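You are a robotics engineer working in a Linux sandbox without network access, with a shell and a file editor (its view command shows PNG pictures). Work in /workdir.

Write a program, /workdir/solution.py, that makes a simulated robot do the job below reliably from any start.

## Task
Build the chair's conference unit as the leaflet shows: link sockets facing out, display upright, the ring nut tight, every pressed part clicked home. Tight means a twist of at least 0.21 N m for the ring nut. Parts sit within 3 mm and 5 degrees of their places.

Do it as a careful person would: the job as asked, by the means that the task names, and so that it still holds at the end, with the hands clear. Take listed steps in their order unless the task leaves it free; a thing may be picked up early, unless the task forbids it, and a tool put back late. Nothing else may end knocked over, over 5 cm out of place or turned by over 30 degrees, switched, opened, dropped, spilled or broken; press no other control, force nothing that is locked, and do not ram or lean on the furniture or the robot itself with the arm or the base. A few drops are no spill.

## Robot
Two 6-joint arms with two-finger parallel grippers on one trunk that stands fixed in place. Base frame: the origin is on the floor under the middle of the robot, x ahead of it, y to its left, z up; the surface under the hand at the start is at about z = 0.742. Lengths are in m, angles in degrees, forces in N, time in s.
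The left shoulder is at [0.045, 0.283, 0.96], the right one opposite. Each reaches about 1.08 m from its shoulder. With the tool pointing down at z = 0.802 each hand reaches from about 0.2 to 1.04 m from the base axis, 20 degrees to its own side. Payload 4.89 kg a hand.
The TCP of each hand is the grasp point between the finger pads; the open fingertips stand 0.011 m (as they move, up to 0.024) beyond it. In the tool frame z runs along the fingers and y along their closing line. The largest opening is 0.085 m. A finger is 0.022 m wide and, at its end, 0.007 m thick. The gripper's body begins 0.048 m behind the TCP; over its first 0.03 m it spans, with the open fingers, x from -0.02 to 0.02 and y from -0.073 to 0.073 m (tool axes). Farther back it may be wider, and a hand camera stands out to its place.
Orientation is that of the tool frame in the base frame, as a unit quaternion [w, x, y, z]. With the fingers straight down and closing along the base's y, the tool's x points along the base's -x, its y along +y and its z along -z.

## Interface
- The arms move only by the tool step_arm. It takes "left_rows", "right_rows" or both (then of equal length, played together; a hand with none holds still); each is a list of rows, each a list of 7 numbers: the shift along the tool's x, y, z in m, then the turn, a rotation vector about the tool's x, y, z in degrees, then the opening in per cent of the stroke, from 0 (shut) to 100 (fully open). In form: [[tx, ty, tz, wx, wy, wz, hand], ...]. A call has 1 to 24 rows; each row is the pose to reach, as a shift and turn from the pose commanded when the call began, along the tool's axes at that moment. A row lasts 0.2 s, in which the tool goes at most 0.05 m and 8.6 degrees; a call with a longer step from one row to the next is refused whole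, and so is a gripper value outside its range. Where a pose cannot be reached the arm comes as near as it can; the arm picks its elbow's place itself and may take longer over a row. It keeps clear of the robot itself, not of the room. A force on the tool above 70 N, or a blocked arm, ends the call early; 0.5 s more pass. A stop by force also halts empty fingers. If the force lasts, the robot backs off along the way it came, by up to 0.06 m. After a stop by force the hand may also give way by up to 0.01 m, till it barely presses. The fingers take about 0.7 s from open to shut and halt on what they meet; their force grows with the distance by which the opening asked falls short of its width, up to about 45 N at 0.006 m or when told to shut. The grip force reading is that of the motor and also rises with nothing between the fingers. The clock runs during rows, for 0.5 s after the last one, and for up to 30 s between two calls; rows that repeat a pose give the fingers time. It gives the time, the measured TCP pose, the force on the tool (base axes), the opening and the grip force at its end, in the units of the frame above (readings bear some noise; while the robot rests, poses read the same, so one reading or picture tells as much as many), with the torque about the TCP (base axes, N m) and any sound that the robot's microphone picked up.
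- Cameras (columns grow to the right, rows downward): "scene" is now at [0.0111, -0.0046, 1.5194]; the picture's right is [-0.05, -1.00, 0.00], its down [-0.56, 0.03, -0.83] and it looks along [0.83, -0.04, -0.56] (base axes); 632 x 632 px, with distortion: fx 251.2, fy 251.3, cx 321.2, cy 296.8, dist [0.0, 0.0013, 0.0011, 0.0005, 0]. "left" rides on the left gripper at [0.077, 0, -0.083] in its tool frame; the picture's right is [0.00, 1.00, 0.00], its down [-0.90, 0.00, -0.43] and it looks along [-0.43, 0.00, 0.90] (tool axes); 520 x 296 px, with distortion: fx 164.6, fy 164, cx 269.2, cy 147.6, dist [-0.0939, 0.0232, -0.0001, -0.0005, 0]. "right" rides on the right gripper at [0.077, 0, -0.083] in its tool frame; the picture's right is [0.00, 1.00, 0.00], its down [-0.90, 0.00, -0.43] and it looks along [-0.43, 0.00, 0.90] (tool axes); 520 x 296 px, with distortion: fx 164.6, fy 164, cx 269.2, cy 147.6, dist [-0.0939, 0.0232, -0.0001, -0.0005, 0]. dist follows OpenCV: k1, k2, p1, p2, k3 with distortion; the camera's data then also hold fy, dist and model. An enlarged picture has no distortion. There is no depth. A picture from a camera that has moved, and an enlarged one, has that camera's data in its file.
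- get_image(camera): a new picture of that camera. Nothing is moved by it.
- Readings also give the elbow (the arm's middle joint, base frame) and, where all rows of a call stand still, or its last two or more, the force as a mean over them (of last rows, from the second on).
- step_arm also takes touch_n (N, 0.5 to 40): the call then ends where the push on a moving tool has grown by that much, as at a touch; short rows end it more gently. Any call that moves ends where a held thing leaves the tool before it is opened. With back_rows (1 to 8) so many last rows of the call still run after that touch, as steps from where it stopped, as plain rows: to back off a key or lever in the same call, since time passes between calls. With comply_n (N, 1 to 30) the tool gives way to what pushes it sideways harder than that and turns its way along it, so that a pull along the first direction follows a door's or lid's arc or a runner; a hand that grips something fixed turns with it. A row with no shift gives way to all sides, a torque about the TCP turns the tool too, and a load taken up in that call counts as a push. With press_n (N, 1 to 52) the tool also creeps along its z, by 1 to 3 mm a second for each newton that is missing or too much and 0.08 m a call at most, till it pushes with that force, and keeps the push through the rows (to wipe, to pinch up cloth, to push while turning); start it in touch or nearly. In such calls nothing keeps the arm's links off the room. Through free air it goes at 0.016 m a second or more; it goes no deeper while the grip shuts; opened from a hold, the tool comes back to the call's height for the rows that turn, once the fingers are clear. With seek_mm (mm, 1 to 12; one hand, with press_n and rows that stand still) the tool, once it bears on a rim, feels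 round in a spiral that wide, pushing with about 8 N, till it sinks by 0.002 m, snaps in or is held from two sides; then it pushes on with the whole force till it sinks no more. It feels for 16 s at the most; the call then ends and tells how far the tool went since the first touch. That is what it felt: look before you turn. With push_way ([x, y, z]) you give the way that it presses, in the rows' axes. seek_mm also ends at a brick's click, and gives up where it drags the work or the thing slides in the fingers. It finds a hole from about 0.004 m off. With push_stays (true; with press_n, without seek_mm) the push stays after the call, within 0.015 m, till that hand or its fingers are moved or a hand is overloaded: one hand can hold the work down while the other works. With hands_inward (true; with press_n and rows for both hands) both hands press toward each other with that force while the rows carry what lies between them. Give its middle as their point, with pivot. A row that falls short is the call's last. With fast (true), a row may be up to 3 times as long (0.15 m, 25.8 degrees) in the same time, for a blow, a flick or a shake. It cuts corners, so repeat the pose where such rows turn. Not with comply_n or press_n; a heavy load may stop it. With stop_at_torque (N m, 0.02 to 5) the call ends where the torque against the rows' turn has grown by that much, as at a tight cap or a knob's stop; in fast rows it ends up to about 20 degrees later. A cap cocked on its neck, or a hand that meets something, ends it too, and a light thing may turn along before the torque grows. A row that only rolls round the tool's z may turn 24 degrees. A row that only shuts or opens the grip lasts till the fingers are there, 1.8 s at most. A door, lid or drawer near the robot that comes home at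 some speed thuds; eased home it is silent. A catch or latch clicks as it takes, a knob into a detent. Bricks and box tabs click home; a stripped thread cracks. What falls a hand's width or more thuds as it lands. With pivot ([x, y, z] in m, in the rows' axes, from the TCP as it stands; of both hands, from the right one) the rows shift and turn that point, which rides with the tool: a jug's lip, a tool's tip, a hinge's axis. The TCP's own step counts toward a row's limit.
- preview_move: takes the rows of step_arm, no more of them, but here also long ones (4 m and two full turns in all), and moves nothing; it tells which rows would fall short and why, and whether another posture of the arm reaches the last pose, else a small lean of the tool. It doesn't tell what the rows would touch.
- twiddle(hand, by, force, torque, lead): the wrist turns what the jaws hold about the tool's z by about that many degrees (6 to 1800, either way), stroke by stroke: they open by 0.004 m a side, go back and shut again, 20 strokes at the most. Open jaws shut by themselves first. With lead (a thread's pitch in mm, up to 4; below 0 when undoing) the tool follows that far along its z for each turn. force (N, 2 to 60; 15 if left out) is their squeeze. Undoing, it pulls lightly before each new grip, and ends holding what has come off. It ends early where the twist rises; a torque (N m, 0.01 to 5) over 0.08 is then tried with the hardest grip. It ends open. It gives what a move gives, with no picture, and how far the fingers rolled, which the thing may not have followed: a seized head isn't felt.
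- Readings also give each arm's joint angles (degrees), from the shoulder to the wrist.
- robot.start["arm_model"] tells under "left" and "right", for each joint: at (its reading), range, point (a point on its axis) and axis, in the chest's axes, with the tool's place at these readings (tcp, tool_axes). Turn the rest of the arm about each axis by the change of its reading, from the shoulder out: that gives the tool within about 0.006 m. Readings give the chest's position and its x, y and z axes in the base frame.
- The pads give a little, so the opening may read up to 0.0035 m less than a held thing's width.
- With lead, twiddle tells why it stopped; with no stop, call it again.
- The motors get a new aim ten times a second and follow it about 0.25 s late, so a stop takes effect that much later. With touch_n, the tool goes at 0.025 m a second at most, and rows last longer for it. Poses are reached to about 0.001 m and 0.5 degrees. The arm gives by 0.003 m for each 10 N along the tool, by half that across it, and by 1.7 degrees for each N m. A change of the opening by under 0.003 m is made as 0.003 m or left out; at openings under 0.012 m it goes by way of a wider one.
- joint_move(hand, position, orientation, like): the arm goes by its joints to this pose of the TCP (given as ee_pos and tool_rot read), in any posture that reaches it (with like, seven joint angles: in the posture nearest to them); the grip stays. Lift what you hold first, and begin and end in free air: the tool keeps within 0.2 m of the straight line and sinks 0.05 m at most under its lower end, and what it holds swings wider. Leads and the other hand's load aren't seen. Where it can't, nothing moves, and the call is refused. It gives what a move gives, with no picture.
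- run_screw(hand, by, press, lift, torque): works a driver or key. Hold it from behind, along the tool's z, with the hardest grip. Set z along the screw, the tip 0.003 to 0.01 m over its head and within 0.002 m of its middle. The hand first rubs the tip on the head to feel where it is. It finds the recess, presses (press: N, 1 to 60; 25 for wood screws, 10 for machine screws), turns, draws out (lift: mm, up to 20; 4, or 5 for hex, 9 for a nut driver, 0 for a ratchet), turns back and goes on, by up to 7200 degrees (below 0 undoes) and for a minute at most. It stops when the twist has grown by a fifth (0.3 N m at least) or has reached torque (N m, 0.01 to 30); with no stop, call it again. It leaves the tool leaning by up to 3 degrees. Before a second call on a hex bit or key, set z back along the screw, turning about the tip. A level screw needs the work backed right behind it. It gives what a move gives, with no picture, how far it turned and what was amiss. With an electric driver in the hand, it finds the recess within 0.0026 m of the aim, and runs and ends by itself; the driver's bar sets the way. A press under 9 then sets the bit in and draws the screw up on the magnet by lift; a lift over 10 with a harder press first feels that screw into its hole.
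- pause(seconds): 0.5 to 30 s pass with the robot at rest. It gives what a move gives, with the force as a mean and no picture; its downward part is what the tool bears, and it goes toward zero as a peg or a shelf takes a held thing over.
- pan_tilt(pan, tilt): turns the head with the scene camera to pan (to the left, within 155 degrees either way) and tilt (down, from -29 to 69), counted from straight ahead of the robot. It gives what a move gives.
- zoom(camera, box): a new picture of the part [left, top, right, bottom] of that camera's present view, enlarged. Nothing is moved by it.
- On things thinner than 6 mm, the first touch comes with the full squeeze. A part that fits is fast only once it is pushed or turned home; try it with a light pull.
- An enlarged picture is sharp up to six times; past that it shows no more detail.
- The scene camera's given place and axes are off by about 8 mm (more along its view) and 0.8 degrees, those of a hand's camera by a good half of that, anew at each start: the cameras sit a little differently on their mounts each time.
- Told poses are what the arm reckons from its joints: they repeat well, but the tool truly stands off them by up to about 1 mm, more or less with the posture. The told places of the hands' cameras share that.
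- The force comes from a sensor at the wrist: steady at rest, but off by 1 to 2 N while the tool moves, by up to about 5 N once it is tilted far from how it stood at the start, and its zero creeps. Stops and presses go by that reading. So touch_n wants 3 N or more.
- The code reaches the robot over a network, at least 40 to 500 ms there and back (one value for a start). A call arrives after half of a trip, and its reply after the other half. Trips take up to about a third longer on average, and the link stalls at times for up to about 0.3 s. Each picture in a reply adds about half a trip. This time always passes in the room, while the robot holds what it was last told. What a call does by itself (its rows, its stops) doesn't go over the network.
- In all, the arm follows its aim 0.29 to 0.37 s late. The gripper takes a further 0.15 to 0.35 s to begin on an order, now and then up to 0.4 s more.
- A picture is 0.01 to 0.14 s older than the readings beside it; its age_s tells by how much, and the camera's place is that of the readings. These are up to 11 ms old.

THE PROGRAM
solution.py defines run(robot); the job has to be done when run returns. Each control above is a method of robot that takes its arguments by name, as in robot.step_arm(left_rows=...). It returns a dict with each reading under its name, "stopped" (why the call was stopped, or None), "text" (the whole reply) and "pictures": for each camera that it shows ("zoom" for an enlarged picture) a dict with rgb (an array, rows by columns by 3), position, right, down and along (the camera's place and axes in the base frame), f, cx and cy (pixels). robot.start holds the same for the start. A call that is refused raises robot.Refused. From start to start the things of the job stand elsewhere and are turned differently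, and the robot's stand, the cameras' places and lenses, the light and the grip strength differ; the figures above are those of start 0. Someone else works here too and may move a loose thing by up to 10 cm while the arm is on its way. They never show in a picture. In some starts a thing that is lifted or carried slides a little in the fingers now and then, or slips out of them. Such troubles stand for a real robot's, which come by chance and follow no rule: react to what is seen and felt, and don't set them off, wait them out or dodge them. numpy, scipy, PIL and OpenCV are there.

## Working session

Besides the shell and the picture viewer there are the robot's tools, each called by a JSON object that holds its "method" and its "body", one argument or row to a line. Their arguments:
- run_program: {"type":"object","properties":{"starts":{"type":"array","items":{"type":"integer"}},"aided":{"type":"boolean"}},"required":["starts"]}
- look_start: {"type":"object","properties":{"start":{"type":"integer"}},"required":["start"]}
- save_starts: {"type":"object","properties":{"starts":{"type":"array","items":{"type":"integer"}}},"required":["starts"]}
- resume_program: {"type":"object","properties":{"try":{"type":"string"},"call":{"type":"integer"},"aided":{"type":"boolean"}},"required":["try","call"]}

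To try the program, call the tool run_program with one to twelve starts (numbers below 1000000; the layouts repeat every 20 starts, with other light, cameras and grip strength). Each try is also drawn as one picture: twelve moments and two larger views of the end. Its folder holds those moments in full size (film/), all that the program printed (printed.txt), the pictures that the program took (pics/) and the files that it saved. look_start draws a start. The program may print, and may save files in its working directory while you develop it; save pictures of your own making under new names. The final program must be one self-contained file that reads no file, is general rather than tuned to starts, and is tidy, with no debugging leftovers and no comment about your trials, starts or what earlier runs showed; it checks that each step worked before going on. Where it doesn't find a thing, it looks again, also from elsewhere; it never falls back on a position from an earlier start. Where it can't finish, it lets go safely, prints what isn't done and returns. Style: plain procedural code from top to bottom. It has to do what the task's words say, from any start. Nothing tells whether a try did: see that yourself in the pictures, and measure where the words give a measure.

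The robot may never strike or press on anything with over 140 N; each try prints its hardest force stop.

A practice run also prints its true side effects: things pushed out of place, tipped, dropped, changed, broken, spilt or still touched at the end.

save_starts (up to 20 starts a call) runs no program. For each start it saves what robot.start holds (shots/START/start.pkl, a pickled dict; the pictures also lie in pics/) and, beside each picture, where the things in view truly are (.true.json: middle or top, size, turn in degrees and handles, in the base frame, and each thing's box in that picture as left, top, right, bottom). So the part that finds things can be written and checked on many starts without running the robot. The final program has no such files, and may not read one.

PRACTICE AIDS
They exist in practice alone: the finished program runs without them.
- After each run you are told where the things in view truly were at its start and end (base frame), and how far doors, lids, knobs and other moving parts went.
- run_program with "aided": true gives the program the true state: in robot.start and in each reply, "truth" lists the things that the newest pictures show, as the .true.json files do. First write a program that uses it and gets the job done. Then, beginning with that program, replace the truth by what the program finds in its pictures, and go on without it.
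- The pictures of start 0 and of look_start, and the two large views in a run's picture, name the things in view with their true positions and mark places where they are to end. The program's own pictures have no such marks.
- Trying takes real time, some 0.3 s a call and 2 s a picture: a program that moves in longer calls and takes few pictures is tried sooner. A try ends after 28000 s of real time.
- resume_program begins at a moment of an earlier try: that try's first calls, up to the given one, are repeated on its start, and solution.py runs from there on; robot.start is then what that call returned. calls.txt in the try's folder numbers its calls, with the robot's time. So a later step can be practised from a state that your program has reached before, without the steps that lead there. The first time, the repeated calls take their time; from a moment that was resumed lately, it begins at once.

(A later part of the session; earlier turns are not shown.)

View /workdir/runs/027_start132/film.png

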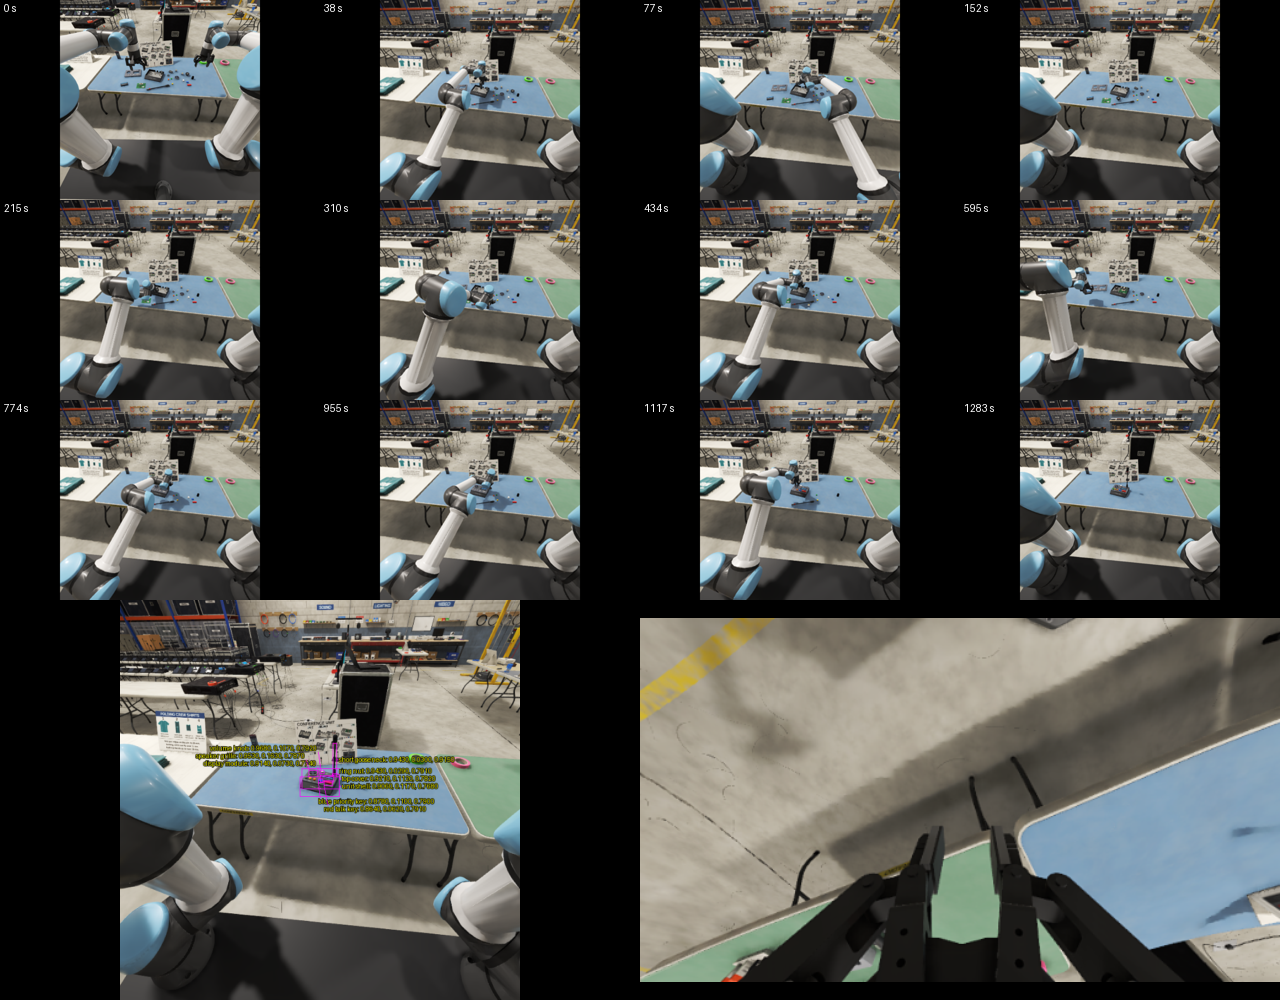

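```bash
cd /workdir && sed -n 247,290p runs/027_start132/log.txt | cut -c1-260; echo ------; for s in 152 158 121; do awk '/TAKE nut/,/TAKE knob/' runs/027_start$s/log.txt | cut -c1-200; echo; done; grep -l "pop" runs/*/log.txt
```

```text
 424  693.8 TAKE nut left 5 25 25 3.76
 426  696.9 seen [-0.04 -0.74 -0.   -0.    0.    0.  ] 0.77 T-
 429  703.0 shut 29.10 48.60 [-0.22  0.26  0.32  0.22  0.04  0.02]
 430  703.0 gripped [-0.65  0.36  0.05 -0.11  0.06 -0.  ] 0.77 slide 0.68 0.11 T-
 433  707.1 in hand [ 0.31  0.15  0.17 -0.11  0.05  0.  ] 0.75 slide 0.39 0.11 T-
 434  707.1 unit [-0.28  0.14 -0.05 -0.02  0.05 -0.  ] 0.92
 435  709.0 hover [-0.13 -0.22 -0.24 -0.06  0.14 -0.26]
 436  710.8   push [ 0.26 -0.11 13.37] [ 0.3 -0.1  0.4] [-0.26  0.11  0.13]
 437  711.9   push [ 0.26 -0.31  9.27] [-0.2 -0.2  0.5] [-0.34  0.35  0.23]
 438  713.1   push [0.26 0.29 5.07] [ 0.5 -0.7 -0.6] [-0.42 -0.16  0.43]
 439  714.2   push [0.16 0.29 5.07] [ 2.9 -0.8  4.4] [-0.39 -0.24 -3.57]
 440  715.4   push [0.16 0.29 4.97] [-1.7  0.6 10.7] [ 0.33 -0.44 -6.91]
 440  715.4 peck 0 4.97 
 444  720.3 unit [-0.59 -0.14 -0.13 -0.01  0.03  0.08] 0.93
 445  720.3 SEATED nut [-0.04  0.49  4.82  0.42  0.63  0.01] 0.74 T-
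 445  720.3 NUT left 40 -50 25.00
 447  723.1 unit [ 0.2   0.29 -0.08 -0.01  0.04  0.01] 0.88
 451  731.7 !  stopped in row 6 (left hand): the torque grew by the amount asked; the commanded pose is now the measured one
 451  731.7 stroke 90 0.19 [ 0.7 -1.3  0.1] 29.50 16.90 
 462  747.9 firm [0.   0.05 0.02 0.05 0.06 0.04 0.08 0.07] 30.10
 467  756.8 !  stopped in row 9 (left hand): the torque grew by the amount asked; the commanded pose is now the measured one
 467  756.8 stroke 220 0.22 [ 0.1 -2.8  2.1] 28.80 18.50 
 478  773.7 firm [ 0.    0.03 -0.01  0.01  0.03  0.05  0.05  0.05] 28.80
 483  782.0 !  stopped in row 7 (left hand): the torque grew by the amount asked; the commanded pose is now the measured one
 483  782.0 stroke 350 0.17 [ 0.3 -3.9  0.4] 30.10 17.80 
 503  810.7 firm [0.   0.04 0.09 0.07 0.09 0.07 0.11 0.14 0.12 0.13 0.14 0.16 0.16 0.18 0.23 0.26 0.26] 29.10
 508  819.7 !  stopped in row 7 (left hand): the torque grew by the amount asked; the commanded pose is now the measured one
 508  819.7 stroke 480 0.18 [-0.2 -2.8 -0.1] 30.10 17.60 
 528  848.2 firm [0.   0.04 0.08 0.1  0.13 0.08 0.14 0.14 0.18 0.18 0.18 0.22 0.21 0.19 0.2  0.21 0.25] 29.10
 533  857.3 !  stopped in row 8 (left hand): the torque grew by the amount asked; the commanded pose is now the measured one
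 533  857.3 stroke 610 0.11 [-0.8 -2.4  0. ] 29.50 16.80 
 544  874.2 firm [ 0.    0.04  0.03 -0.    0.07  0.08  0.07  0.04] 29.10
 549  882.2 !  stopped in row 5 (left hand): the torque grew by the amount asked; the commanded pose is now the measured one
 549  882.2 stroke 740 0.18 [ 0.9 -2.1  0.6] 30.10 17.80 
 560  898.3 firm [0.   0.03 0.03 0.03 0.11 0.09 0.12 0.09] 29.50
 565  906.7 !  stopped in row 7 (left hand): the torque grew by the amount asked; the commanded pose is now the measured one
 565  906.7 stroke 870 0.20 [-0.4 -3.1 -0.1] 29.50 17.60 
 585  935.3 firm [0.   0.04 0.09 0.08 0.11 0.09 0.15 0.13 0.13 0.17 0.15 0.18 0.21 0.22 0.17 0.27 0.24] 29.50
 590  944.8 !  stopped in row 9 (left hand): the torque grew by the amount asked; the commanded pose is now the measured one
 590  944.8 stroke 1000 0.17 [-0.2 -4.1  0. ] 29.10 16.50 
 610  973.7 firm [0.   0.09 0.08 0.05 0.1  0.12 0.14 0.12 0.13 0.19 0.18 0.15 0.23 0.21 0.21 0.17 0.29] 29.10
 615  981.1 TAKE knob left 5 25 25 5.15
 617  985.0 seen [ 1.13 -1.07 -0.    0.    0.   -0.  ] 0.98 T-
 620  991.3 shut 19.50 48.80 [ 0.36 -0.58 -0.16  0.13 -0.05  0.01]
------
 333  604.7 TAKE nut left 5 25 25 3.69
 335  608.2 seen [-0.75  2.37 -0.   -0.   -0.   -0.  ] 0.76 T-
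 338  615.2 shut 29.20 44.00 [-0.37 -0.18 -0.06  0.11  0.06  0.04]
 339  615.2 gripped [-0.27 -0.17  0.15 -0.12  0.1   0.  ] 0.82 slide 0.27 0.12 T-
 342  620.0 in hand [ 0.33  1.2  -0.69 -0.79  0.1  -0.  ] 0.70 slide 0.37 0.79 T-
 343  620.0 unit [ 0.04  0.25  0.45 -0.02 -0.02 -0.  ] 0.82
 344  622.6 hover [ 0.08 -0.05  0.39 -0.13  0.03 -0.17]
 345  624.5   push [-0.02 -0.08 13.91] [-0.3 -0.1  0.2] [ 0.02  0.08 -0.41]
 346  625.8   push [ 0.18 -0.08  9.91] [-0.3  0.4 -0.3] [-0.17  0.1  -0.41]
 347  627.1   push [ 0.08 -0.08  5.61] [ 0.1 -0.2 -0.1] [-0.12  0.13 -0.11]
 348  628.4   push [ 0.18 -0.38  3.81] [ 3.1 -0.3  3.6] [-0.25  0.45 -2.31]
 349  629.6   push [ 0.18 -0.38  3.81] [-2.   0.9  9.4] [ 0.53  0.38 -6.07]
 350  630.9   push [ 0.18 -0.38  3.81] [-2.1  1.2 10.9] [ 0.03  0.6  -7.51]
 350  630.9 peck 0 3.81 
 354  636.3 unit [-0.03 -0.06 -0.22 -0.02 -0.03  0.  ] 0.84
 355  636.3 SEATED nut [0.27 0.59 3.71 0.52 0.88 0.  ] 0.69 T-
 355  636.3 NUT left 40 -50 25.00
 357  639.8 unit [-0.3   0.09  0.19 -0.01 -0.   -0.  ] 0.78
 361  651.4 stroke 90 -0.05 [0.9 0.5 0.2] 29.20 20.50 
 366  663.7 stroke 180 0.01 [-1.8 -2.9 -0.5] 29.20 16.60 
 371  676.0 stroke 270 0.02 [ 1.6 -3.3 -0.8] 28.80 16.40 
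 376  687.9 stroke 360 -0.01 [-2.2 -1.9 -0.2] 28.80 16.60 
 381  700.1 stroke 450 -0.01 [ 1.  -2.4 -0.3] 28.80 16.40 
 386  712.4 stroke 540 0.01 [ 0.7 -2.4 -0.4] 28.80 16.70 
 391  724.5 stroke 630 0.00 [ 1.9 -2.8 -1. ] 28.80 15.90 
 396  737.1 stroke 720 0.04 [-2.5 -1.9 -0.6] 28.80 16.40 
 401  749.5 stroke 810 0.01 [ 1.1 -2.7 -0.6] 28.80 16.40 
 406  762.1 stroke 900 -0.00 [-1. -3.  0.] 28.80 16.60 
 411  775.2 stroke 990 0.02 [ 1.6 -3.5 -1. ] 28.80 16.50 
 416  787.3 stroke 1080 0.01 [-2.4 -0.2 -0.9] 28.80 16.70 
 421  797.9 !  stopped in row 4 (left hand): the torque grew by the amount asked; the commanded pose is now the measured one
 421  797.9 stroke 1170 -0.00 [ 0.1 -1.3 -0.5] 29.20 17.30 
 431  813.6 firm [0.   0.26 0.16 0.03 0.14 0.23 0.34] 28.80
 436  822.2 TAKE knob left 5 25 25 5.04

 279  414.4 TAKE nut left 2 10 10 1.05
 281  417.7 seen [2.15 2.52 0.   0.   0.   0.  ] 0.81 T-
 284  424.1 shut 29.30 40.50 [-0.17 -0.29  0.02 -0.04 -0.1  -0.13]
 285  424.1 gripped [-0.07  0.06  0.55 -0.15  0.27  0.  ] 0.76 slide 0.44 0.15 T-
 288  428.6 in hand [0.08 0.06 0.03 0.13 0.09 0.  ] 0.74 slide 0.11 0.13 T-
 289  428.6 unit [-0.24  0.34  0.26 -0.01 -0.02  0.03] 0.85
 290  430.4 off aim [ 0.14 -0.01 -0.63 -0.12  0.01 -0.1 ]
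 291  432.0 hover [ 0.15  0.12  0.49 -0.12  0.01 -0.1 ]
 292  433.7   push [ 0.05  0.12 13.19] [-0.2  0.2  0.2] [-0.05 -0.12  0.31]
 293  434.9   push [0.05 0.02 8.99] [-0.2  0.2  0. ] [-0.06 -0.05  0.51]
 294  436.0   push [0.05 0.12 5.29] [ 0.1  0.2 -0.1] [-0.08 -0.16  0.21]
 295  437.2   push [ 0.15 -0.08  3.89] [-0.6 -0.4  4.8] [-0.19  0.01 -2.39]
 296  438.3   push [ 0.15 -0.08  3.89] [-2.7  0.9 10.2] [-0.34 -0.09 -5.67]
 296  438.3 peck 0 3.89 
 300  443.9 unit [ 0.23 -0.12 -0.02 -0.01 -0.01 -0.12] 0.86
 301  443.9 SEATED nut [-0.    0.52  3.62  1.63  0.26  0.  ] 0.75 T-
 301  443.9 NUT left 40 -80 5.00
 303  446.6 unit [ 0.12  0.14  0.01 -0.01 -0.01  0.02] 0.81
 307  457.5 stroke 120 0.01 [-0.5 -0.1  0.3] 29.50 18.90 
 312  470.4 stroke 240 0.02 [ 0.5 -0.2  0. ] 29.50 19.20 
 317  483.4 stroke 360 0.02 [0.3 0.1 0.4] 29.50 19.40 
 322  497.2 stroke 480 0.02 [-0.7  0.1 -0.6] 29.50 19.00 
 327  511.1 stroke 600 0.01 [-0.3 -0.5 -0.1] 29.50 18.70 
 332  524.0 stroke 720 -0.03 [-0.3  0.3 -0.2] 29.50 18.40 
 337  537.1 stroke 840 0.04 [ 0.  -0.1 -0.3] 29.50 18.90 
 342  549.9 stroke 960 0.00 [-0.4  0.3  0.3] 29.50 18.80 
 347  562.6 !  stopped in row 17 (left hand): the torque grew by the amount asked; the commanded pose is now the measured one
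 347  562.6 stroke 1080 -0.01 [0. 0. 0.] 29.30 18.30 
 353  573.7 firm [0.   0.26 0.37] 29.50
 358  581.8 TAKE knob left 3 15 15 1.13

 255  440.2 TAKE nut right 3 15 15 3.97
 258  452.1 seen [0.12 0.64 0.   0.   0.   0.  ] 0.76 T-
 261  459.1 shut 30.00 50.50 [-0.55 -1.    0.38 -0.11  0.03  0.06]
 262  459.1 gripped [ 1.34 -0.71  0.22 -0.44  0.25 -0.  ] 0.74 slide 1.41 0.44 T-
 265  463.7 in hand [-0.34  0.11  0.24 -0.08 -0.    0.  ] 0.68 slide 0.42 0.08 T-
 266  463.7 unit [ 1.28 -0.29 -0.86 -0.03 -0.03  0.1 ] 0.87
 267  466.6 off aim [-0.47 -0.71  0.42  0.17  0.05  0.12]
 268  468.3 hover [ 0.39  0.42  0.18 -0.03  0.16 -0.42]
 269  470.2   push [-0.54  0.4  12.83] [ 0.6 -0.4  0.1] [ 0.54 -0.4   0.67]
 270  471.6   push [-0.34 -0.6   9.53] [ 0.  -0.3  0.2] [ 0.5   0.49 -0.03]
 271  472.9   push [ 0.06 -0.    5.43] [ 0.2 -0.3 -0.7] [0.21 0.07 0.07]
 272  474.3   push [0.16 0.2  4.13] [-0.6 -0.7  4.1] [ 0.09 -0.13 -2.63]
 273  475.6   push [0.16 0.2  4.13] [-1.8 -1.4  9. ] [-0.06 -0.31 -6.19]
 274  477.0   push [0.06 0.2  4.03] [-0.6 -1.3 11.8] [-0.41 -0.66 -7.69]
 274  477.0 peck 0 4.03 
 278  482.3 unit [ 0.13 -0.07  0.03 -0.02 -0.03 -0.02] 0.87
 279  482.3 SEATED nut [ 0.   -0.01  4.64 -0.52  0.06  0.  ] 0.80 T-
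 279  482.3 NUT right 80 -10 15.00
 281  486.1 unit [-0.01  0.15 -0.06 -0.03 -0.01 -0.05] 0.83
 285  498.0 stroke 90 0.00 [-0.2 -0.7  0. ] 30.00 18.40 
 290  511.8 stroke 180 0.03 [-0.6 -1.3  0. ] 30.00 18.90 
 295  525.3 stroke 270 0.03 [-0.3 -1.8  0. ] 29.20 19.70 
 300  538.1 stroke 360 0.01 [-1.  -1.2  0.7] 29.20 17.90 
 305  550.9 stroke 450 0.02 [-0.9 -1.3  0.4] 29.20 18.60 
 310  563.8 stroke 540 0.07 [-3.7 -2.3  0. ] 28.90 18.80 
 315  578.5 stroke 630 0.03 [-0.9 -1.  -0.8] 28.90 18.70 
 320  590.5 stroke 720 -0.01 [-0.4 -0.8  0.1] 28.90 18.40 
 325  602.8 stroke 810 0.04 [-1.4 -1.5  0. ] 28.90 18.60 
 330  616.9 stroke 900 -0.01 [-0.2 -1.5 -1. ] 28.90 19.20 
 335  630.2 stroke 990 -0.02 [-0.6 -1.2  0.3] 28.90 19.10 
 340  644.2 stroke 1080 -0.03 [-1.7 -0.6  0.5] 28.90 19.20 
 345  655.2 !  stopped in row 4 (right hand): the torque grew by the amount asked; the commanded pose is now the measured one
 345  655.2 stroke 1170 -0.13 [-0.6 -1.2  0.5] 28.90 18.90 
 350  663.5 firm [0.   0.35] 30.00
 355  672.8 TAKE knob right 5 25 25 4.92

runs/027_start132/log.txt
```

```bash
cd /workdir && sed -n 81,112p runs/027_start132/log.txt | cut -c1-260; echo ...; sed -n 140,172p runs/027_start132/log.txt | cut -c1-260; cat src/c_model.py
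```

```text
 154  271.0 TAKE socket 1 left 4 20 20 4.56
 158  283.0 seen [-0.17 -0.42 -0.   -0.    0.   -0.41] 0.94 T-
 161  289.3 shut 22.00 49.20 [ 0.01 -0.19 -0.48 -0.36  0.07  0.18]
 162  289.3 gripped [-0.4   0.26  0.37 -0.12 -0.11 -0.09] 0.87 slide 0.62 0.12 T-
 165  294.4 in hand [-0.37 -0.3   0.26 -0.08 -0.3  -0.14] 0.89 slide 0.43 0.08 T-
 166  294.4 unit [ 0.36  0.04 -0.26 -0.02  0.01 -0.03] 0.86
 167  296.7 hover [-0.19 -0.16  0.37  0.05  0.18  0.15]
 168  298.2 !  stopped in row 4 (left hand): the force on the tool changed by as much as was asked; the commanded pose now lies on the row's line, as far along as the tool got
 168  298.2 TROUBLE the left arm was stopped: stopped in row 4 (left hand): the force on the tool changed by as much as was asked; the commanded pose now lies on the row's line, as far along as the tool got
 169  298.2 TRUTH []
 173  306.9   push [ 0.32 -0.36 29.9 ] [0. 0. 0.] [-0.22  0.25  0.07]
 174  308.1   push [ 0.32 -0.36 28.  ] [-0.3 -0.3  0.4] [-0.32  0.36 -0.43]
 175  309.2   push [ 0.32 -0.26 25.4 ] [ 0.1 -0.4  0.2] [-0.41  0.37 -0.07]
 176  310.4   push [ 0.32 -0.36 23.1 ] [ 0.3 -0.5  0.6] [-0.5   0.55 -0.09]
 177  311.6   push [ 0.32  0.74 20.9 ] [ 0.2 -0.4  0.7] [-0.6  -0.44 -0.05]
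 178  312.7   push [-0.68 -0.46 18.8 ] [ 0.2 -0.7  0.3] [ 0.31  0.56 -0.07]
 179  313.9   push [ 0.42 -0.26 16.8 ] [ 0.  -0.6  0.1] [-0.59  0.5  -0.35]
 180  315.0   push [ 0.32 -0.36 13.9 ] [ 0.4 -0.8  0.2] [-0.62  0.68  0.19]
 181  316.2   push [ 0.22  0.74 11.7 ] [ 0.7 -0.4  0.2] [-0.61 -0.31  0.07]
 182  317.3   push [-0.68 -0.76  9.6 ] [-0.2 -0.3  0.4] [ 0.22  0.99 -0.15]
 183  318.5   push [-0.18  0.44  6.9 ] [ 0.1 -0.2 -0.1] [-0.08 -0.01  0.31]
 184  319.6   push [-0.18  0.44  4.7 ] [ 0.5 -0.4 -0.1] [-0.02 -0.15  0.07]
 185  320.8   push [0.02 0.34 2.7 ] [-0.2 -0.6  0.3] [-0.17 -0.18 -0.37]
 186  321.9   push [ 0.22 -0.66  0.4 ] [ 0.6 -1.4  1.4] [-0.37  0.72 -0.35]
 187  323.1   push [ 0.12 -0.46  0.4 ] [ 0.3 -3.   4.6] [-0.34  0.72 -2.19]
 200  334.3 trace scene [-0.49  0.05 -0.   -0.   -0.    0.26] 0.79
 200  334.3 THINGS missing [] {'shell': (920, 112, -106), 'cover': (959, 392, -83), 'leaflet': (1155, 81, -77), 'board': (740, 256, -87), 'gooseneck': (744, -65, 15), 'display': (755, 451, -72), 'grille': (875, -156, -89), 'foam': (865, -342, -89), 'red key': 
 208  357.4 ROUND socket 1 [ 942.17 -228.67  752.6 ] 26.85
 208  357.4 lies [(0, 743, 0.78, 86), (180, 763, 0.69, 53), (0, 743, 0.54, 13), (180, 763, 0.53, 10)]
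 208  357.4 INSPECT socket 1 [ 942.17 -228.67  752.6 ] [ 939.85 -228.17  752.96] 0.20 0.78 []
 208  357.4 TAKE socket 1 right 2 10 10 11.72
 211  372.6 seen [ 0.12  0.83 -0.    0.    0.    0.55] 0.82 T-
...
 253  439.9   push [ 0.26 -0.07  0.54] [ 1.6 -1.3 12.5] [-0.56  0.24 -7.88]
 253  439.9 peck 0 0.54 
 257  444.5 unit [ 0.21  0.06 -0.12  0.02  0.01  0.09] 0.85
 258  444.5 SEATED socket 1 [ 0.14 -0.62  1.06  0.87 -0.16 -0.35] 0.91 T-
 269  463.2 ROUND socket 2 [674.3   -0.78 752.6 ] 26.85
 269  463.2 lies [(0, 742, 0.79, 91), (180, 762, 0.76, 72), (90, 752, 0.61, 31), (180, 762, 0.59, 24)]
 269  463.2 INSPECT socket 2 [674.3   -0.78 752.6 ] [673.29  -0.86 751.83] 0.26 0.79 []
 269  463.2 TAKE socket 2 left 4 20 20 3.29
 272  472.1 seen [-0.01  1.08  0.    0.   -0.    0.4 ] 0.93 T-
 275  478.3 shut 0.00 39.40 [-0.44  0.32  0.01 -0.04  0.08 -0.1 ]
 275  478.3 grip 0.00 39.40
 275  478.3 TROUBLE the socket 2 is not rightly in the fingers
 276  478.3 TRUTH []
 288  489.1 trace scene [-0.62 -0.06 -0.   -0.   -0.    0.22] 0.80
 288  489.1 THINGS missing [] {'shell': (920, 112, -106), 'cover': (959, 392, -83), 'leaflet': (1155, 81, -77), 'board': (740, 256, -87), 'gooseneck': (744, -65, 15), 'display': (755, 451, -72), 'grille': (875, -156, -89), 'foam': (865, -342, -89), 'red key': 
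 296  511.6 ROUND socket 2 [663.31  76.83 752.6 ] 26.85
 296  511.6 lies [(0, 741, 0.81, 98), (180, 762, 0.72, 63), (0, 741, 0.59, 27), (180, 762, 0.57, 18)]
 296  511.6 INSPECT socket 2 [663.31  76.83 752.6 ] [662.62  77.07 751.57] 0.06 0.81 []
 296  511.6 TAKE socket 2 left 5 25 25 3.35
 299  520.8 seen [-0.04  1.44  0.    0.   -0.    0.12] 0.94 T-
 302  527.1 shut 22.00 48.80 [-0.16  0.11  0.03 -0.14 -0.04  0.12]
 303  527.1 gripped [-0.79  0.38  0.2  -0.05 -0.18 -0.17] 0.86 slide 0.88 0.05 T-
 306  532.2 in hand [ 0.28 -0.04  0.36  0.07 -0.25 -0.13] 0.77 slide 0.38 0.07 T-
 307  532.2 unit [ 0.47  0.06 -1.41  0.   -0.   -0.27] 0.84
 308  534.5 hover [-0.28 -0.28  0.54  0.06  0.01 -0.08]
 309  536.2   push [0.26 0.46 9.23] [-0.2  0.8  0. ] [-0.26 -0.46  0.27]
 310  537.4   push [0.16 0.46 5.63] [0.3 1.  0.4] [-0.24 -0.6  -0.13]
 311  538.5   push [0.66 0.26 1.03] [ 1.3  0.1 -0.2] [-0.79 -0.53  0.47]
 312  539.7   push [0.16 0.16 0.53] [1.7 1.  5.3] [-0.49 -0.51 -3.03]
 313  540.9   push [0.26 0.06 0.53] [-1.6  1.3  9.7] [-0.17 -0.16 -6.11]
 314  542.0   push [0.16 0.06 0.53] [-0.2  1.7 12.3] [-0.47  0.16 -7.43]
 314  542.0 peck 0 0.53 
 318  546.6 unit [-0.25  0.02 -0.02  0.01  0.    0.01] 0.86
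# ---------------------------------------------------------------- outlines of solids

SIGHT_STEPS = np.r_[0.3:3:0.4, 3:20:1.0, 20:90:2.0]


def outside(solid, points):
    """Signed distance from a solid's side wall, at each point's height."""
    x, y, wide, deep, corner = (np.interp(points[..., 2], solid["z"], column) if np.ptp(column) else column[0]
                                for column in solid["shapes"].T)
    dx = np.abs(points[..., 0] - x) - wide / 2 + corner
    dy = np.abs(points[..., 1] - y) - deep / 2 + corner
    return np.hypot(np.maximum(dx, 0), np.maximum(dy, 0)) + np.minimum(np.maximum(dx, dy), 0) - corner


def depth_in(solid, points):
    """How deep points lie inside a solid; below zero it is about their distance from it."""
    z = points[..., 2]
    depth = np.minimum(-outside(solid, points), np.minimum(solid["z"][-1] - z, z - solid["z"][0]))
    for hole in solid["holes"]:
        depth = np.minimum(depth, np.maximum(outside(hole, points), np.maximum(hole["z"][0] - z, z - hole["z"][-1]) - 1))
    return depth


def border(z, shape, angles):
    """The points of a shape's border at which it faces in the given directions."""
    x, y, wide, deep, corner = shape
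    way = np.c_[np.cos(angles), np.sin(angles)]
    return np.c_[[x, y] + np.sign(way) * [wide / 2 - corner, deep / 2 - corner] + corner * way, np.full(len(way), z)]


def rim(z, shape):
    """Points and tangents along a shape's border."""
    x, y, wide, deep, corner = shape
    if max(wide, deep) < 2 * corner + 0.01:
        angles = np.linspace(0, 2 * np.pi, int(np.clip(1.5 * wide, 20, 60)), endpoint=False)
        return np.c_[border(z, shape, angles), -np.sin(angles), np.cos(angles), 0 * angles]
    found = []
    for nx, ny in ((1, 0), (0, 1), (-1, 0), (0, -1)):
        half = (deep if nx else wide) / 2 - corner - 0.7
        for along in np.linspace(-half, half, int(np.clip(3 * np.sqrt(abs(half)), 4, 30))):
            found.append([x + nx * wide / 2 - ny * along, y + ny * deep / 2 + nx * along, z, -ny, nx, 0])
    return np.array(found)


def flanks(solid, camera):
    """Points and tangents on the lines where a solid's side wall turns away from the camera."""
    angles = np.radians(np.arange(1, 360, 2))
    about = np.c_[-np.sin(angles), np.cos(angles), 0 * angles]
    borders = [border(z, shape, angles) for z, shape in zip(solid["z"], solid["shapes"])]
    found, below = [], None
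    for lower, upper, shown in zip(borders, borders[1:], solid["shown"]):
        facing = (np.cross(about, upper - lower) * (camera - lower)).sum(axis=1) > 0
        for i in np.flatnonzero(facing != np.roll(facing, 1)):
            length = np.linalg.norm(upper[i] - lower[i])
            way = (upper[i] - lower[i]) / length
            found += [[*(lower[i] + along * way), *way] for along in np.arange(1.5, length - 1, max(2, length / 30))]
        if below is not None and not shown:
            found += list(np.c_[lower, about][facing != below][2::5])
        below = facing
    return np.array(found).reshape(-1, 6)


def edges(solids, camera):
    """Points and tangents on the edges of the solids, hidden or not."""
    found = []
    for solid in solids:
        lines = np.vstack([flanks(solid, camera)] + [rim(z, shape) for piece in (solid, *solid["holes"]) for z, shape, shown
                                                  in zip(piece["z"], piece["shapes"], piece["shown"]) if shown])
        found.append(lines[depth_in(solid, lines[:, :3]) > -0.3])
    return np.vstack(found)


def in_sight(solids, points, camera):
    """Which points the camera sees past the solids, all in the solids' frame."""
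    rays = camera - points
    rays /= np.linalg.norm(rays, axis=1, keepdims=True)
    seen = np.ones(len(points), bool)
    crossings = (np.array([solid["bounds"] for solid in solids])[:, :, None] - points) / (rays + 1e-9)
    enters = np.maximum(np.minimum(crossings[:, 0], crossings[:, 1]).max(axis=2), SIGHT_STEPS[0])
    leaves = np.maximum(crossings[:, 0], crossings[:, 1]).min(axis=2)
    for k in np.flatnonzero((enters < leaves).any(axis=1)):
        i, j = np.nonzero((enters[k, :, None] <= SIGHT_STEPS) & (SIGHT_STEPS < leaves[k, :, None]) & seen[:, None])
        seen[i[depth_in(solids[k], points[i] + SIGHT_STEPS[j, None] * rays[i]) > 0.04]] = False
    return seen


def hull_points(solids):
    angles = np.radians(np.arange(7.5, 360, 15))
    return np.vstack([border(z, shape, angles) for solid in solids for z, shape in zip(solid["z"], solid["shapes"])])


def middle_of(solids):
    corners = np.vstack([solid["bounds"] for solid in solids])
    return (corners.min(axis=0) + corners.max(axis=0)) / 2


def size_of(name):
    return np.ptp(np.vstack([solid["bounds"] for solid in SHAPES[kind(name)]]), axis=0).max()


def spun(solids, pose, angles):
    """The pose, turned about the solids' middle by a rotation vector in the base's axes."""
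    middle = carry(pose, middle_of(solids))
    return shift(*middle) @ turn(*angles) @ shift(*-middle) @ pose


def grounded(name, pose):
    """The pose, raised or lowered until the part rests on the table."""
    points = np.vstack([hull_points(SHAPES[kind(name)]), np.zeros(3)])
    return shift(z=state["table"] - carry(pose, points)[:, 2].min()) @ pose


def laid_at(name, pose, place):
    """The pose, shifted so that the part rests on the table with its middle over the place."""
    return grounded(name, shift(*(place[:2] - carry(pose, middle_of(SHAPES[kind(name)]))[:2])) @ pose)


def levelled(name, pose):
    """The nearest pose in which a part lies still on the table."""
    up = max((pose[:3, :3] @ rest[2, :3] for rest in [resting(name)] + tumbles(name)), key=lambda way: way[2])
    angle = np.arccos(min(up[2], 1))
    return grounded(name, spun(SHAPES[kind(name)], pose, np.degrees(np.cross(up, UP) / np.sinc(angle / np.pi))))


def perched(name, pose):
    """Whether a part lies on, or leans against, another thing."""
    return np.linalg.norm(between(levelled(name, pose), pose)) > 4


def moved(solids, x, y, z):
    return [dict(solid, z=solid["z"] + z, shapes=solid["shapes"] + [x, y, 0, 0, 0], bounds=solid["bounds"] + [x, y, z],
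                 holes=moved(solid["holes"], x, y, z)) for solid in solids]
```

```bash
cd /workdir && cat src/b_shapes.py; sed -n 172,247p runs/027_start132/log.txt | cut -c1-200
```

```text
# ---------------------------------------------------------------- the parts

def box(x, y, wide, deep, corner=0.0):
    return x, y, wide, deep, corner


def disc(x, y, across):
    return x, y, across, across, across / 2


def shrunk(shape, by):
    x, y, wide, deep, corner = shape
    return x, y, wide - 2 * by, deep - 2 * by, max(corner - by, 0)


def loft(levels, holes=(), faint=()):
    """A solid through shapes at rising heights; at the faint heights no edge shows in pictures."""
    corners = [(x + side * wide / 2, y + side * deep / 2, z) for z, (x, y, wide, deep, _) in levels for side in (-1, 1)]
    return {"z": np.array([z for z, _ in levels], float), "shapes": np.array([shape for _, shape in levels], float),
            "bounds": np.array([np.min(corners, axis=0), np.max(corners, axis=0)]),
            "shown": [z not in faint for z, _ in levels], "holes": holes}


def slab(low, high, shape, bevel=0.0, holes=(), faint=()):
    top = [(high - abs(bevel), shape), (high, shrunk(shape, bevel))] if bevel else [(high, shape)]
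    return loft([(low, shape)] + top, holes, faint)


def turned(profile, holes=(), faint=()):
    return loft([(z, disc(0, 0, across)) for z, across in profile], holes, faint)


def bore(shape):
    """A chamfered hole in a part's underside."""
    return loft([(0, shrunk(shape, -1)), (1, shape), (7, shape)], faint=(7,))


def frame(x, y, wide, deep, high):
    return slab(6, high, box(x, y, wide + 5.3, deep + 5.3), holes=[slab(6, high, box(x, y, wide, deep))])


SHAPES = {
    "shell": [loft([(0, box(0, -16.5, 200, 163)), (7, box(0, -17, 200, 164)), (33.6, box(0, 0, 200, 129.6))], faint=(7,),
                   holes=[slab(6, 33.6, box(0, 0, 192.2, 122.2)),
                          *[slab(12, 33.6, box(x, 63, 22, 6), faint=(12, 33.6)) for x in (-6, 32)]]),
              slab(6, 14, disc(-58, 16, 36.2), holes=[slab(6, 14, disc(-58, 16, 29), -1.4)]),
              frame(-52, -38, 51, 27, 11), frame(-6, 49.4, 23.1, 23.1, 12), frame(32, 49.4, 23.1, 23.1, 12),
              *[slab(6, 12.7, disc(x, y, 8.8)) for x, y in ((-2, 15), (58, 15), (82, -49), (-2, -49), (82, -8))],
              slab(6, 34, disc(74, 44, 22)),
              slab(34, 53, disc(74, 44, 17.6), 1.2, [slab(35, 53, disc(74, 44, 12.4), faint=(35,))], faint=(34,))],
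    "driver": [turned([(0, 25.8), (1.2, 28.1), (11.8, 28.1), (20.6, 45.8), (29.6, 45.8), (30.5, 43.6)], faint=(30.5,),
                      holes=[turned([(23.6, 13.8), (30.5, 40)], faint=(30.5,))])],
    "ballast": [loft([(0, box(0, 0, 46, 24, 0.5)), (1, box(0, 0, 48, 26, 1.5)), (21, box(0, 0, 48, 26, 1.5)),
                      (22, box(0, 0, 46, 24, 0.5))])],
    "socket": [slab(0, 20.3, box(0, 0, 21.7, 21.7)), slab(7.5, 20, box(0, 13.5, 17.8, 5))],
    "board": [slab(0, 2, box(0, 0, 100, 80, 2), 0, [slab(0, 2, disc(x, y, 6), faint=(0,)) for x, y in ((-42, -32), (42, 9))],
                   faint=(0,)),
              slab(2, 11.1, box(0, 21, 40, 18)), slab(11.1, 17.3, box(0, 21, 28, 6), 0.7),
              slab(2, 3, box(-8, -14, 17.4, 17.4), faint=(2,)), slab(2, 3, box(-34, -6, 8.4, 14.3), faint=(2,)),
              slab(2, 4.5, box(26, -22, 23.6, 17.4)),
              *[slab(2, 8, disc(x, y, 6)) for x, y in ((-30, 20), (-38, 14), (34, 30))]],
    "display": [slab(0, 14, box(0, 0, 76, 42, 2), 0.6), slab(14, 14.02, box(0, 14, 68, 6), faint=(14,))],
    "cover": [slab(5, 12, box(0, 0, 199.3, 129.5, 2), faint=(5,),
                   holes=[slab(5, 12, shape, faint=(5,)) for shape in (disc(-58, 16, 50.2), box(40, 4, 79.2, 45.2, 1), disc(74, 44, 20))]),
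              *[slab(12, 17.6, disc(x, -41, 7.8)) for x in (-80, -52, -24)],
              slab(12, 17.6, box(14, -41, 12.2, 7.2)), slab(12, 17.6, box(64, -41, 32, 7.2)),
              slab(12, 20.5, disc(-8, 46, 4.8))],
    "grille": [turned([(0, 46), (1.5, 48.6), (5, 48.6)]), slab(5, 14, disc(0, 0, 54.7), 1.5),
               turned([(14, 48.6), (14.3, 48.6)], faint=(14,))],
    "nut": [slab(0, 10, disc(0, 0, 29.4), holes=[slab(0, 10, disc(0, 0, 19))])],
    "knob": [turned([(0, 20), (1.5, 20.6), (12.5, 20.6), (13.9, 20), (15, 17.8)], [bore(disc(0, 0, 6.2))], faint=(1.5, 12.5, 15))],
    "red key": [slab(0, 12, box(0, 0, 44, 18, 2), 1.2, [bore(box(0, 0, 32.5, 7.4))])],
    "blue key": [slab(0, 12, box(0, 0, 24, 18, 2), 1.2, [bore(box(0, 0, 12.4, 7.4))])],
    "orange key": [slab(0, 12, disc(0, 0, 16.9), 1.2, [bore(disc(0, 0, 8.2))])],
    "yellow key": [slab(0, 12, disc(0, 0, 16.9), 1.2, [bore(disc(0, 0, 8.2))])],
    "green key": [slab(0, 12, disc(0, 0, 16.9), 1.2, [bore(disc(0, 0, 8.2))])],
    "gooseneck": [turned([(0, 9.6), (1.1, 11.8), (12, 11.8)], faint=(12,)), turned([(12, 20.4), (42, 20), (56, 10)], faint=(42,)),
                  turned([(56, 8), (216, 7.6)], faint=(56,)), turned([(216, 9), (224, 18), (234, 16)], faint=(216, 224)),
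                  turned([(234, 14.9), (260, 14.9), (262, 11)], faint=(234, 260))],
    "foam": [turned([(0, 26), (28.5, 26), (33.5, 24), (37.7, 18.4), (40.3, 10), (41, 1)], faint=(28.5, 33.5, 37.7, 40.3, 41),
                    holes=[turned([(0, 18.5), (1.7, 15.2), (28, 15.2)], faint=(0, 1.7, 28))])],
    "leaflet": [loft([(0, box(0, 65, 424, 190)), (264, box(0, 119, 424, 4))])],
}
# The parts in the leaflet's order, with their seats in the shell's frame.
SEATS = {
    "driver": (-58, 16, 6), "ballast": (-52, -38, 6), "socket 1": (-6, 49.4, 6), "socket 2": (32, 49.4, 6),
    "board": (40, -17, 13), "display": (40, 4, 25), "cover": (0, 0, 29), "grille": (-58, 16, 37), "nut": (74, 44, 42),
    "knob": (-8, 46, 42.5), "red key": (64, -41, 42.5), "blue key": (14, -41, 42.5), "orange key": (-24, -41, 42.5),
    "yellow key": (-52, -41, 42.5), "green key": (-80, -41, 42.5), "gooseneck": (74, 44, 41), "foam": (74, 44, 274.5),
}
# Heights above its seat at which a part may first touch, and below which it has found its way in.
DEPTHS = {
    "driver": (9, 3), "ballast": (6, 2.5), "socket": (7, 3), "board": (7, 2.2), "display": (7, 4), "cover": (7, 4),
    "grille": (6, 3.7), "nut": (11, 8.5), "knob": (8, 4.5), "red key": (6, 2.5), "blue key": (6, 2.5), "orange key": (6, 2.5),
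    "yellow key": (6, 2.5), "green key": (6, 2.5), "gooseneck": (12, 6), "foam": (29, 10),
}
PRESSED = ("display", "grille", "knob", "red key", "blue key", "orange key", "yellow key", "green key", "gooseneck", "foam")
ROUND = ("driver", "grille", "nut", "knob", "orange key", "yellow key", "green key", "foam")
ANY_WAY = ROUND + ("gooseneck",)
TWO_WAY = ("ballast", "red key", "blue key")
LYING = shift(z=9.3) @ turn(y=90.4) @ shift(z=-131) @ turn(z=-90)


def kind(name):
    return name.rstrip(" 12")


def resting(name):
    """A part's pose as it lies on the table, counted from the table's point under its middle."""
    return LYING if name == "gooseneck" else np.eye(4)


def tumbles(name):
    """The other ways in which a part can come to lie when it falls."""
    if name in ("board", "cover", "gooseneck"):
        return []
    sides = [turn(x=65 if name == "driver" else 90), turn(y=90), turn(x=-90), turn(y=-90)]
    return sides[:1 if name in ROUND else 2 if name in TWO_WAY else 4] + [turn(x=180)] * (name not in ("ballast", "nut", "foam"))


def fallen(name, pose):
    return name != "gooseneck" and lean_of(pose) > 15


 318  546.6 unit [-0.25  0.02 -0.02  0.01  0.    0.01] 0.86
 319  546.6 SEATED socket 2 [ 0.06 -0.44  0.72  0.79 -0.46 -0.  ] 0.88 T-
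 322  550.8 TAKE board left 2 10 10 1.06
 324  554.0 seen [-0.52  1.29  0.   -0.    0.   -0.22] 0.92 T-
 327  560.6 shut 27.90 48.10 [-0.35  0.05  0.1   0.04 -0.33 -0.16]
 328  560.6 gripped [-0.42 -0.37  0.11  0.2   0.19  0.04] 0.88 slide 0.47 0.20 T-
 331  565.3 in hand [ 0.16 -0.02  0.1  -0.14  0.03  0.01] 0.88 slide 0.18 0.14 T-
 332  565.3 unit [-0.05 -0.29  0.26 -0.03 -0.    0.02] 0.81
 333  567.6 hover [-0.25 -0.11 -0.17 -0.02 -0.01  0.01]
 334  569.4   push [-0.03 -0.27  9.41] [0.2 0.  0. ] [0.03 0.27 0.09]
 335  570.5   push [ 0.07 -0.17  5.31] [ 0.   0.2 -0.2] [-0.06  0.25  0.19]
 336  571.7   push [-0.13 -0.17  1.71] [ 0.3 -0.4  0.1] [ 0.11  0.3  -0.21]
 337  572.8   push [-0.13  0.23 -0.49] [-0.4  0.   3.6] [ 0.15 -0.05 -2.01]
 338  574.0   push [-0.03  0.23 -0.49] [-1.9  0.4  9.4] [-0.05 -0.05 -5.77]
 339  575.1   push [-0.03  0.23 -0.59] [ 0.5  0.6 11.6] [-0.52  0.05 -7.11]
 339  575.1 peck 0 -0.59 
 343  579.8 unit [-0.14 -0.01  0.14 -0.04  0.   -0.14] 0.83
 344  579.8 SEATED board [-0.35  0.02 -0.17 -0.16 -0.11  0.5 ] 0.92 T-
 346  582.6 TAKE display left 2 10 10 1.12
 348  586.6 seen [-0.45  2.47  0.    0.   -0.   -0.27] 0.98 T-
 351  593.6 shut 76.00 47.90 [ 0.09 -0.01 -0.63  0.23 -0.06  0.07]
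 352  593.6 gripped [-0.07  0.21  0.28  0.29  0.11  0.07] 0.95 slide 0.33 0.29 T-
 355  599.1 in hand [-0.51 -0.2   0.23 -0.28 -0.05 -0.15] 0.94 slide 0.53 0.28 T-
 356  599.1 unit [ 0.04 -0.18 -0.33 -0.02  0.01  0.1 ] 0.83
 357  601.2 hover [ 0.09 -0.1  -0.22  0.3   0.14  0.15]
 358  603.0   push [-0.05 -0.06  9.91] [ 0.5  0.8 -0.1] [ 0.05  0.06 -0.41]
 359  604.1   push [0.15 0.34 6.81] [0.1 0.7 2.1] [-0.14 -0.32 -1.31]
 360  605.3   push [ 0.15 -0.26  5.91] [-0.5  0.8  5.5] [-0.19  0.18 -4.41]
 361  606.5   push [ 0.05 -0.06  5.11] [0.6 0.9 9.6] [-0.21  0.18 -6.61]
 362  607.6   push [ 0.25 -0.06  4.81] [-1.7 -1.1 11.9] [-0.26  0.41 -7.67]
 362  607.6 peck 0 4.81 
 362  607.6   push [ 0.25 -0.06  4.81] [-1.7 -1.1 11.9] [-0.26  0.41 -7.67]
 363  608.8   push [0.55 0.44 3.41] [-0.1  2.6 16.7] [ -0.99  -0.37 -10.27]
 364  609.9   push [0.35 0.34 3.01] [-1.4  0.3 23. ] [ -0.81   0.38 -13.87]
 365  611.1   push [0.25 0.34 2.51] [-1.1  0.6 27.2] [ -1.06   0.46 -17.37]
 366  612.2 ! heard: snap None
 366  612.2   push [ 0.35  0.44 -0.99] [ 0.2  0.2 27.5] [ -1.44   0.51 -16.99]
 372  620.8 TAKE cover left 3 15 15 2.65
 374  624.4 seen [ 0.44  1.53  0.   -0.   -0.   -0.21] 0.97 T-
 377  631.2 shut 35.70 48.80 [-0.26  0.13 -0.8  -0.04  0.03  0.23]
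 378  631.2 gripped [-0.76 -0.24  0.26 -0.16  0.04  1.81] 0.96 slide 0.71 0.16 T-
 381  636.5 in hand [-0.06 -0.26  0.36 -0.05  0.01  0.22] 0.97 slide 0.10 0.05 T-
 382  636.5 unit [ 0.34  0.01  0.16 -0.03 -0.   -0.06] 0.69
 383  638.7 off aim [ 0.44  0.29 -0.64  0.06  0.14  0.05]
 384  640.2 hover [ 0.17 -1.01  0.46 -0.26 -0.38  0.09]
 385  642.0   push [-0.06  0.36  9.31] [-0.9 -0.4  0.5] [ 0.06 -0.36  0.19]
 386  643.1   push [ 0.04 -0.04  5.31] [-0.3 -0.5  0.6] [-0.02 -0.06  0.19]
 387  644.3   push [0.24 0.16 1.11] [-0.5 -0.2 -0.4] [-0.23 -0.25  0.39]
 388  645.5   push [ 0.24 -0.04 -1.49] [ 0.1 -0.3  1.7] [-0.3  -0.1  -1.01]
 389  646.6   push [ 0.34  0.06 -1.69] [-1.4  0.2  9.1] [-0.47 -0.19 -4.81]
 390  647.8   push [ 0.24  0.06 -1.69] [ 0.  -0.2  9.9] [-0.72 -0.14 -6.37]
 391  648.9   push [ 0.24  0.06 -1.79] [-0.3  0.1 11.9] [-0.72 -0.19 -7.51]
 391  648.9 peck 0 -1.79 
 395  653.6 unit [-0.05  0.29 -0.14 -0.01 -0.01 -0.27] 0.80
 396  653.6 SEATED cover [-0.   -0.49  0.39 -0.13 -0.09  0.41] 0.96 T-
 398  656.2 TAKE grille left 5 25 25 4.98
 400  659.9 seen [ 0.52 -1.57  0.    0.    0.    0.  ] 0.95 T-
 403  666.8 shut 53.30 48.60 [ 0.04 -0.36 -0.65 -0.02 -0.1   0.04]
 404  666.8 gripped [-0.21 -0.01  0.42 -0.2   0.16 -0.  ] 0.78 slide 0.43 0.20 T-
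 407  672.1 in hand [0.17 0.42 0.06 0.14 0.07 0.  ] 0.84 slide 0.31 0.14 T-
 408  672.1 unit [-0.02 -0.51  0.25  0.01 -0.01  0.44] 0.89
 409  674.0 hover [ 0.41  0.09  0.19 -0.13  0.29  0.05]
 410  675.8   push [-0.26  0.07  8.35] [ 0.3  0.2 -0.3] [ 0.26 -0.07  0.15]
 411  676.9   push [-0.06  0.17  4.25] [ 0.4  0.  -0.2] [ 0.13 -0.19  0.25]
 412  678.1   push [0.24 0.07 1.95] [ 0.5 -0.5  3.8] [-0.15 -0.14 -1.45]
 413  679.3   push [0.24 0.07 1.85] [-0.9 -0.3  8.2] [-0.03 -0.27 -5.03]
 414  680.4   push [0.34 0.07 1.85] [-1.4 -0.1 11.7] [-0.35 -0.34 -6.95]
 414  680.4 peck 0 1.85 
 414  680.4   push [0.34 0.07 1.85] [-1.4 -0.1 11.7] [-0.35 -0.34 -6.95]
 415  681.6   push [0.34 0.07 1.75] [-2.6  0.1 17.7] [ -0.7   -0.37 -10.85]
 416  682.7   push [0.14 0.07 1.65] [-1.1 -0.2 23.5] [ -1.15  -0.34 -14.75]
 417  683.9   push [-0.06  0.17  1.35] [-2.4  0.3 29.4] [ -1.23  -0.49 -18.45]
 418  685.0   push [-0.26  0.07  1.15] [-0.8  0.3 31.8] [ -1.63  -0.32 -20.49]
 419  686.2 ! heard: snap None
 419  686.2   push [-0.56  0.27 -0.15] [-1.2  1.  31.4] [ -1.53  -0.44 -20.47]
 424  693.8 TAKE nut left 5 25 25 3.76
```

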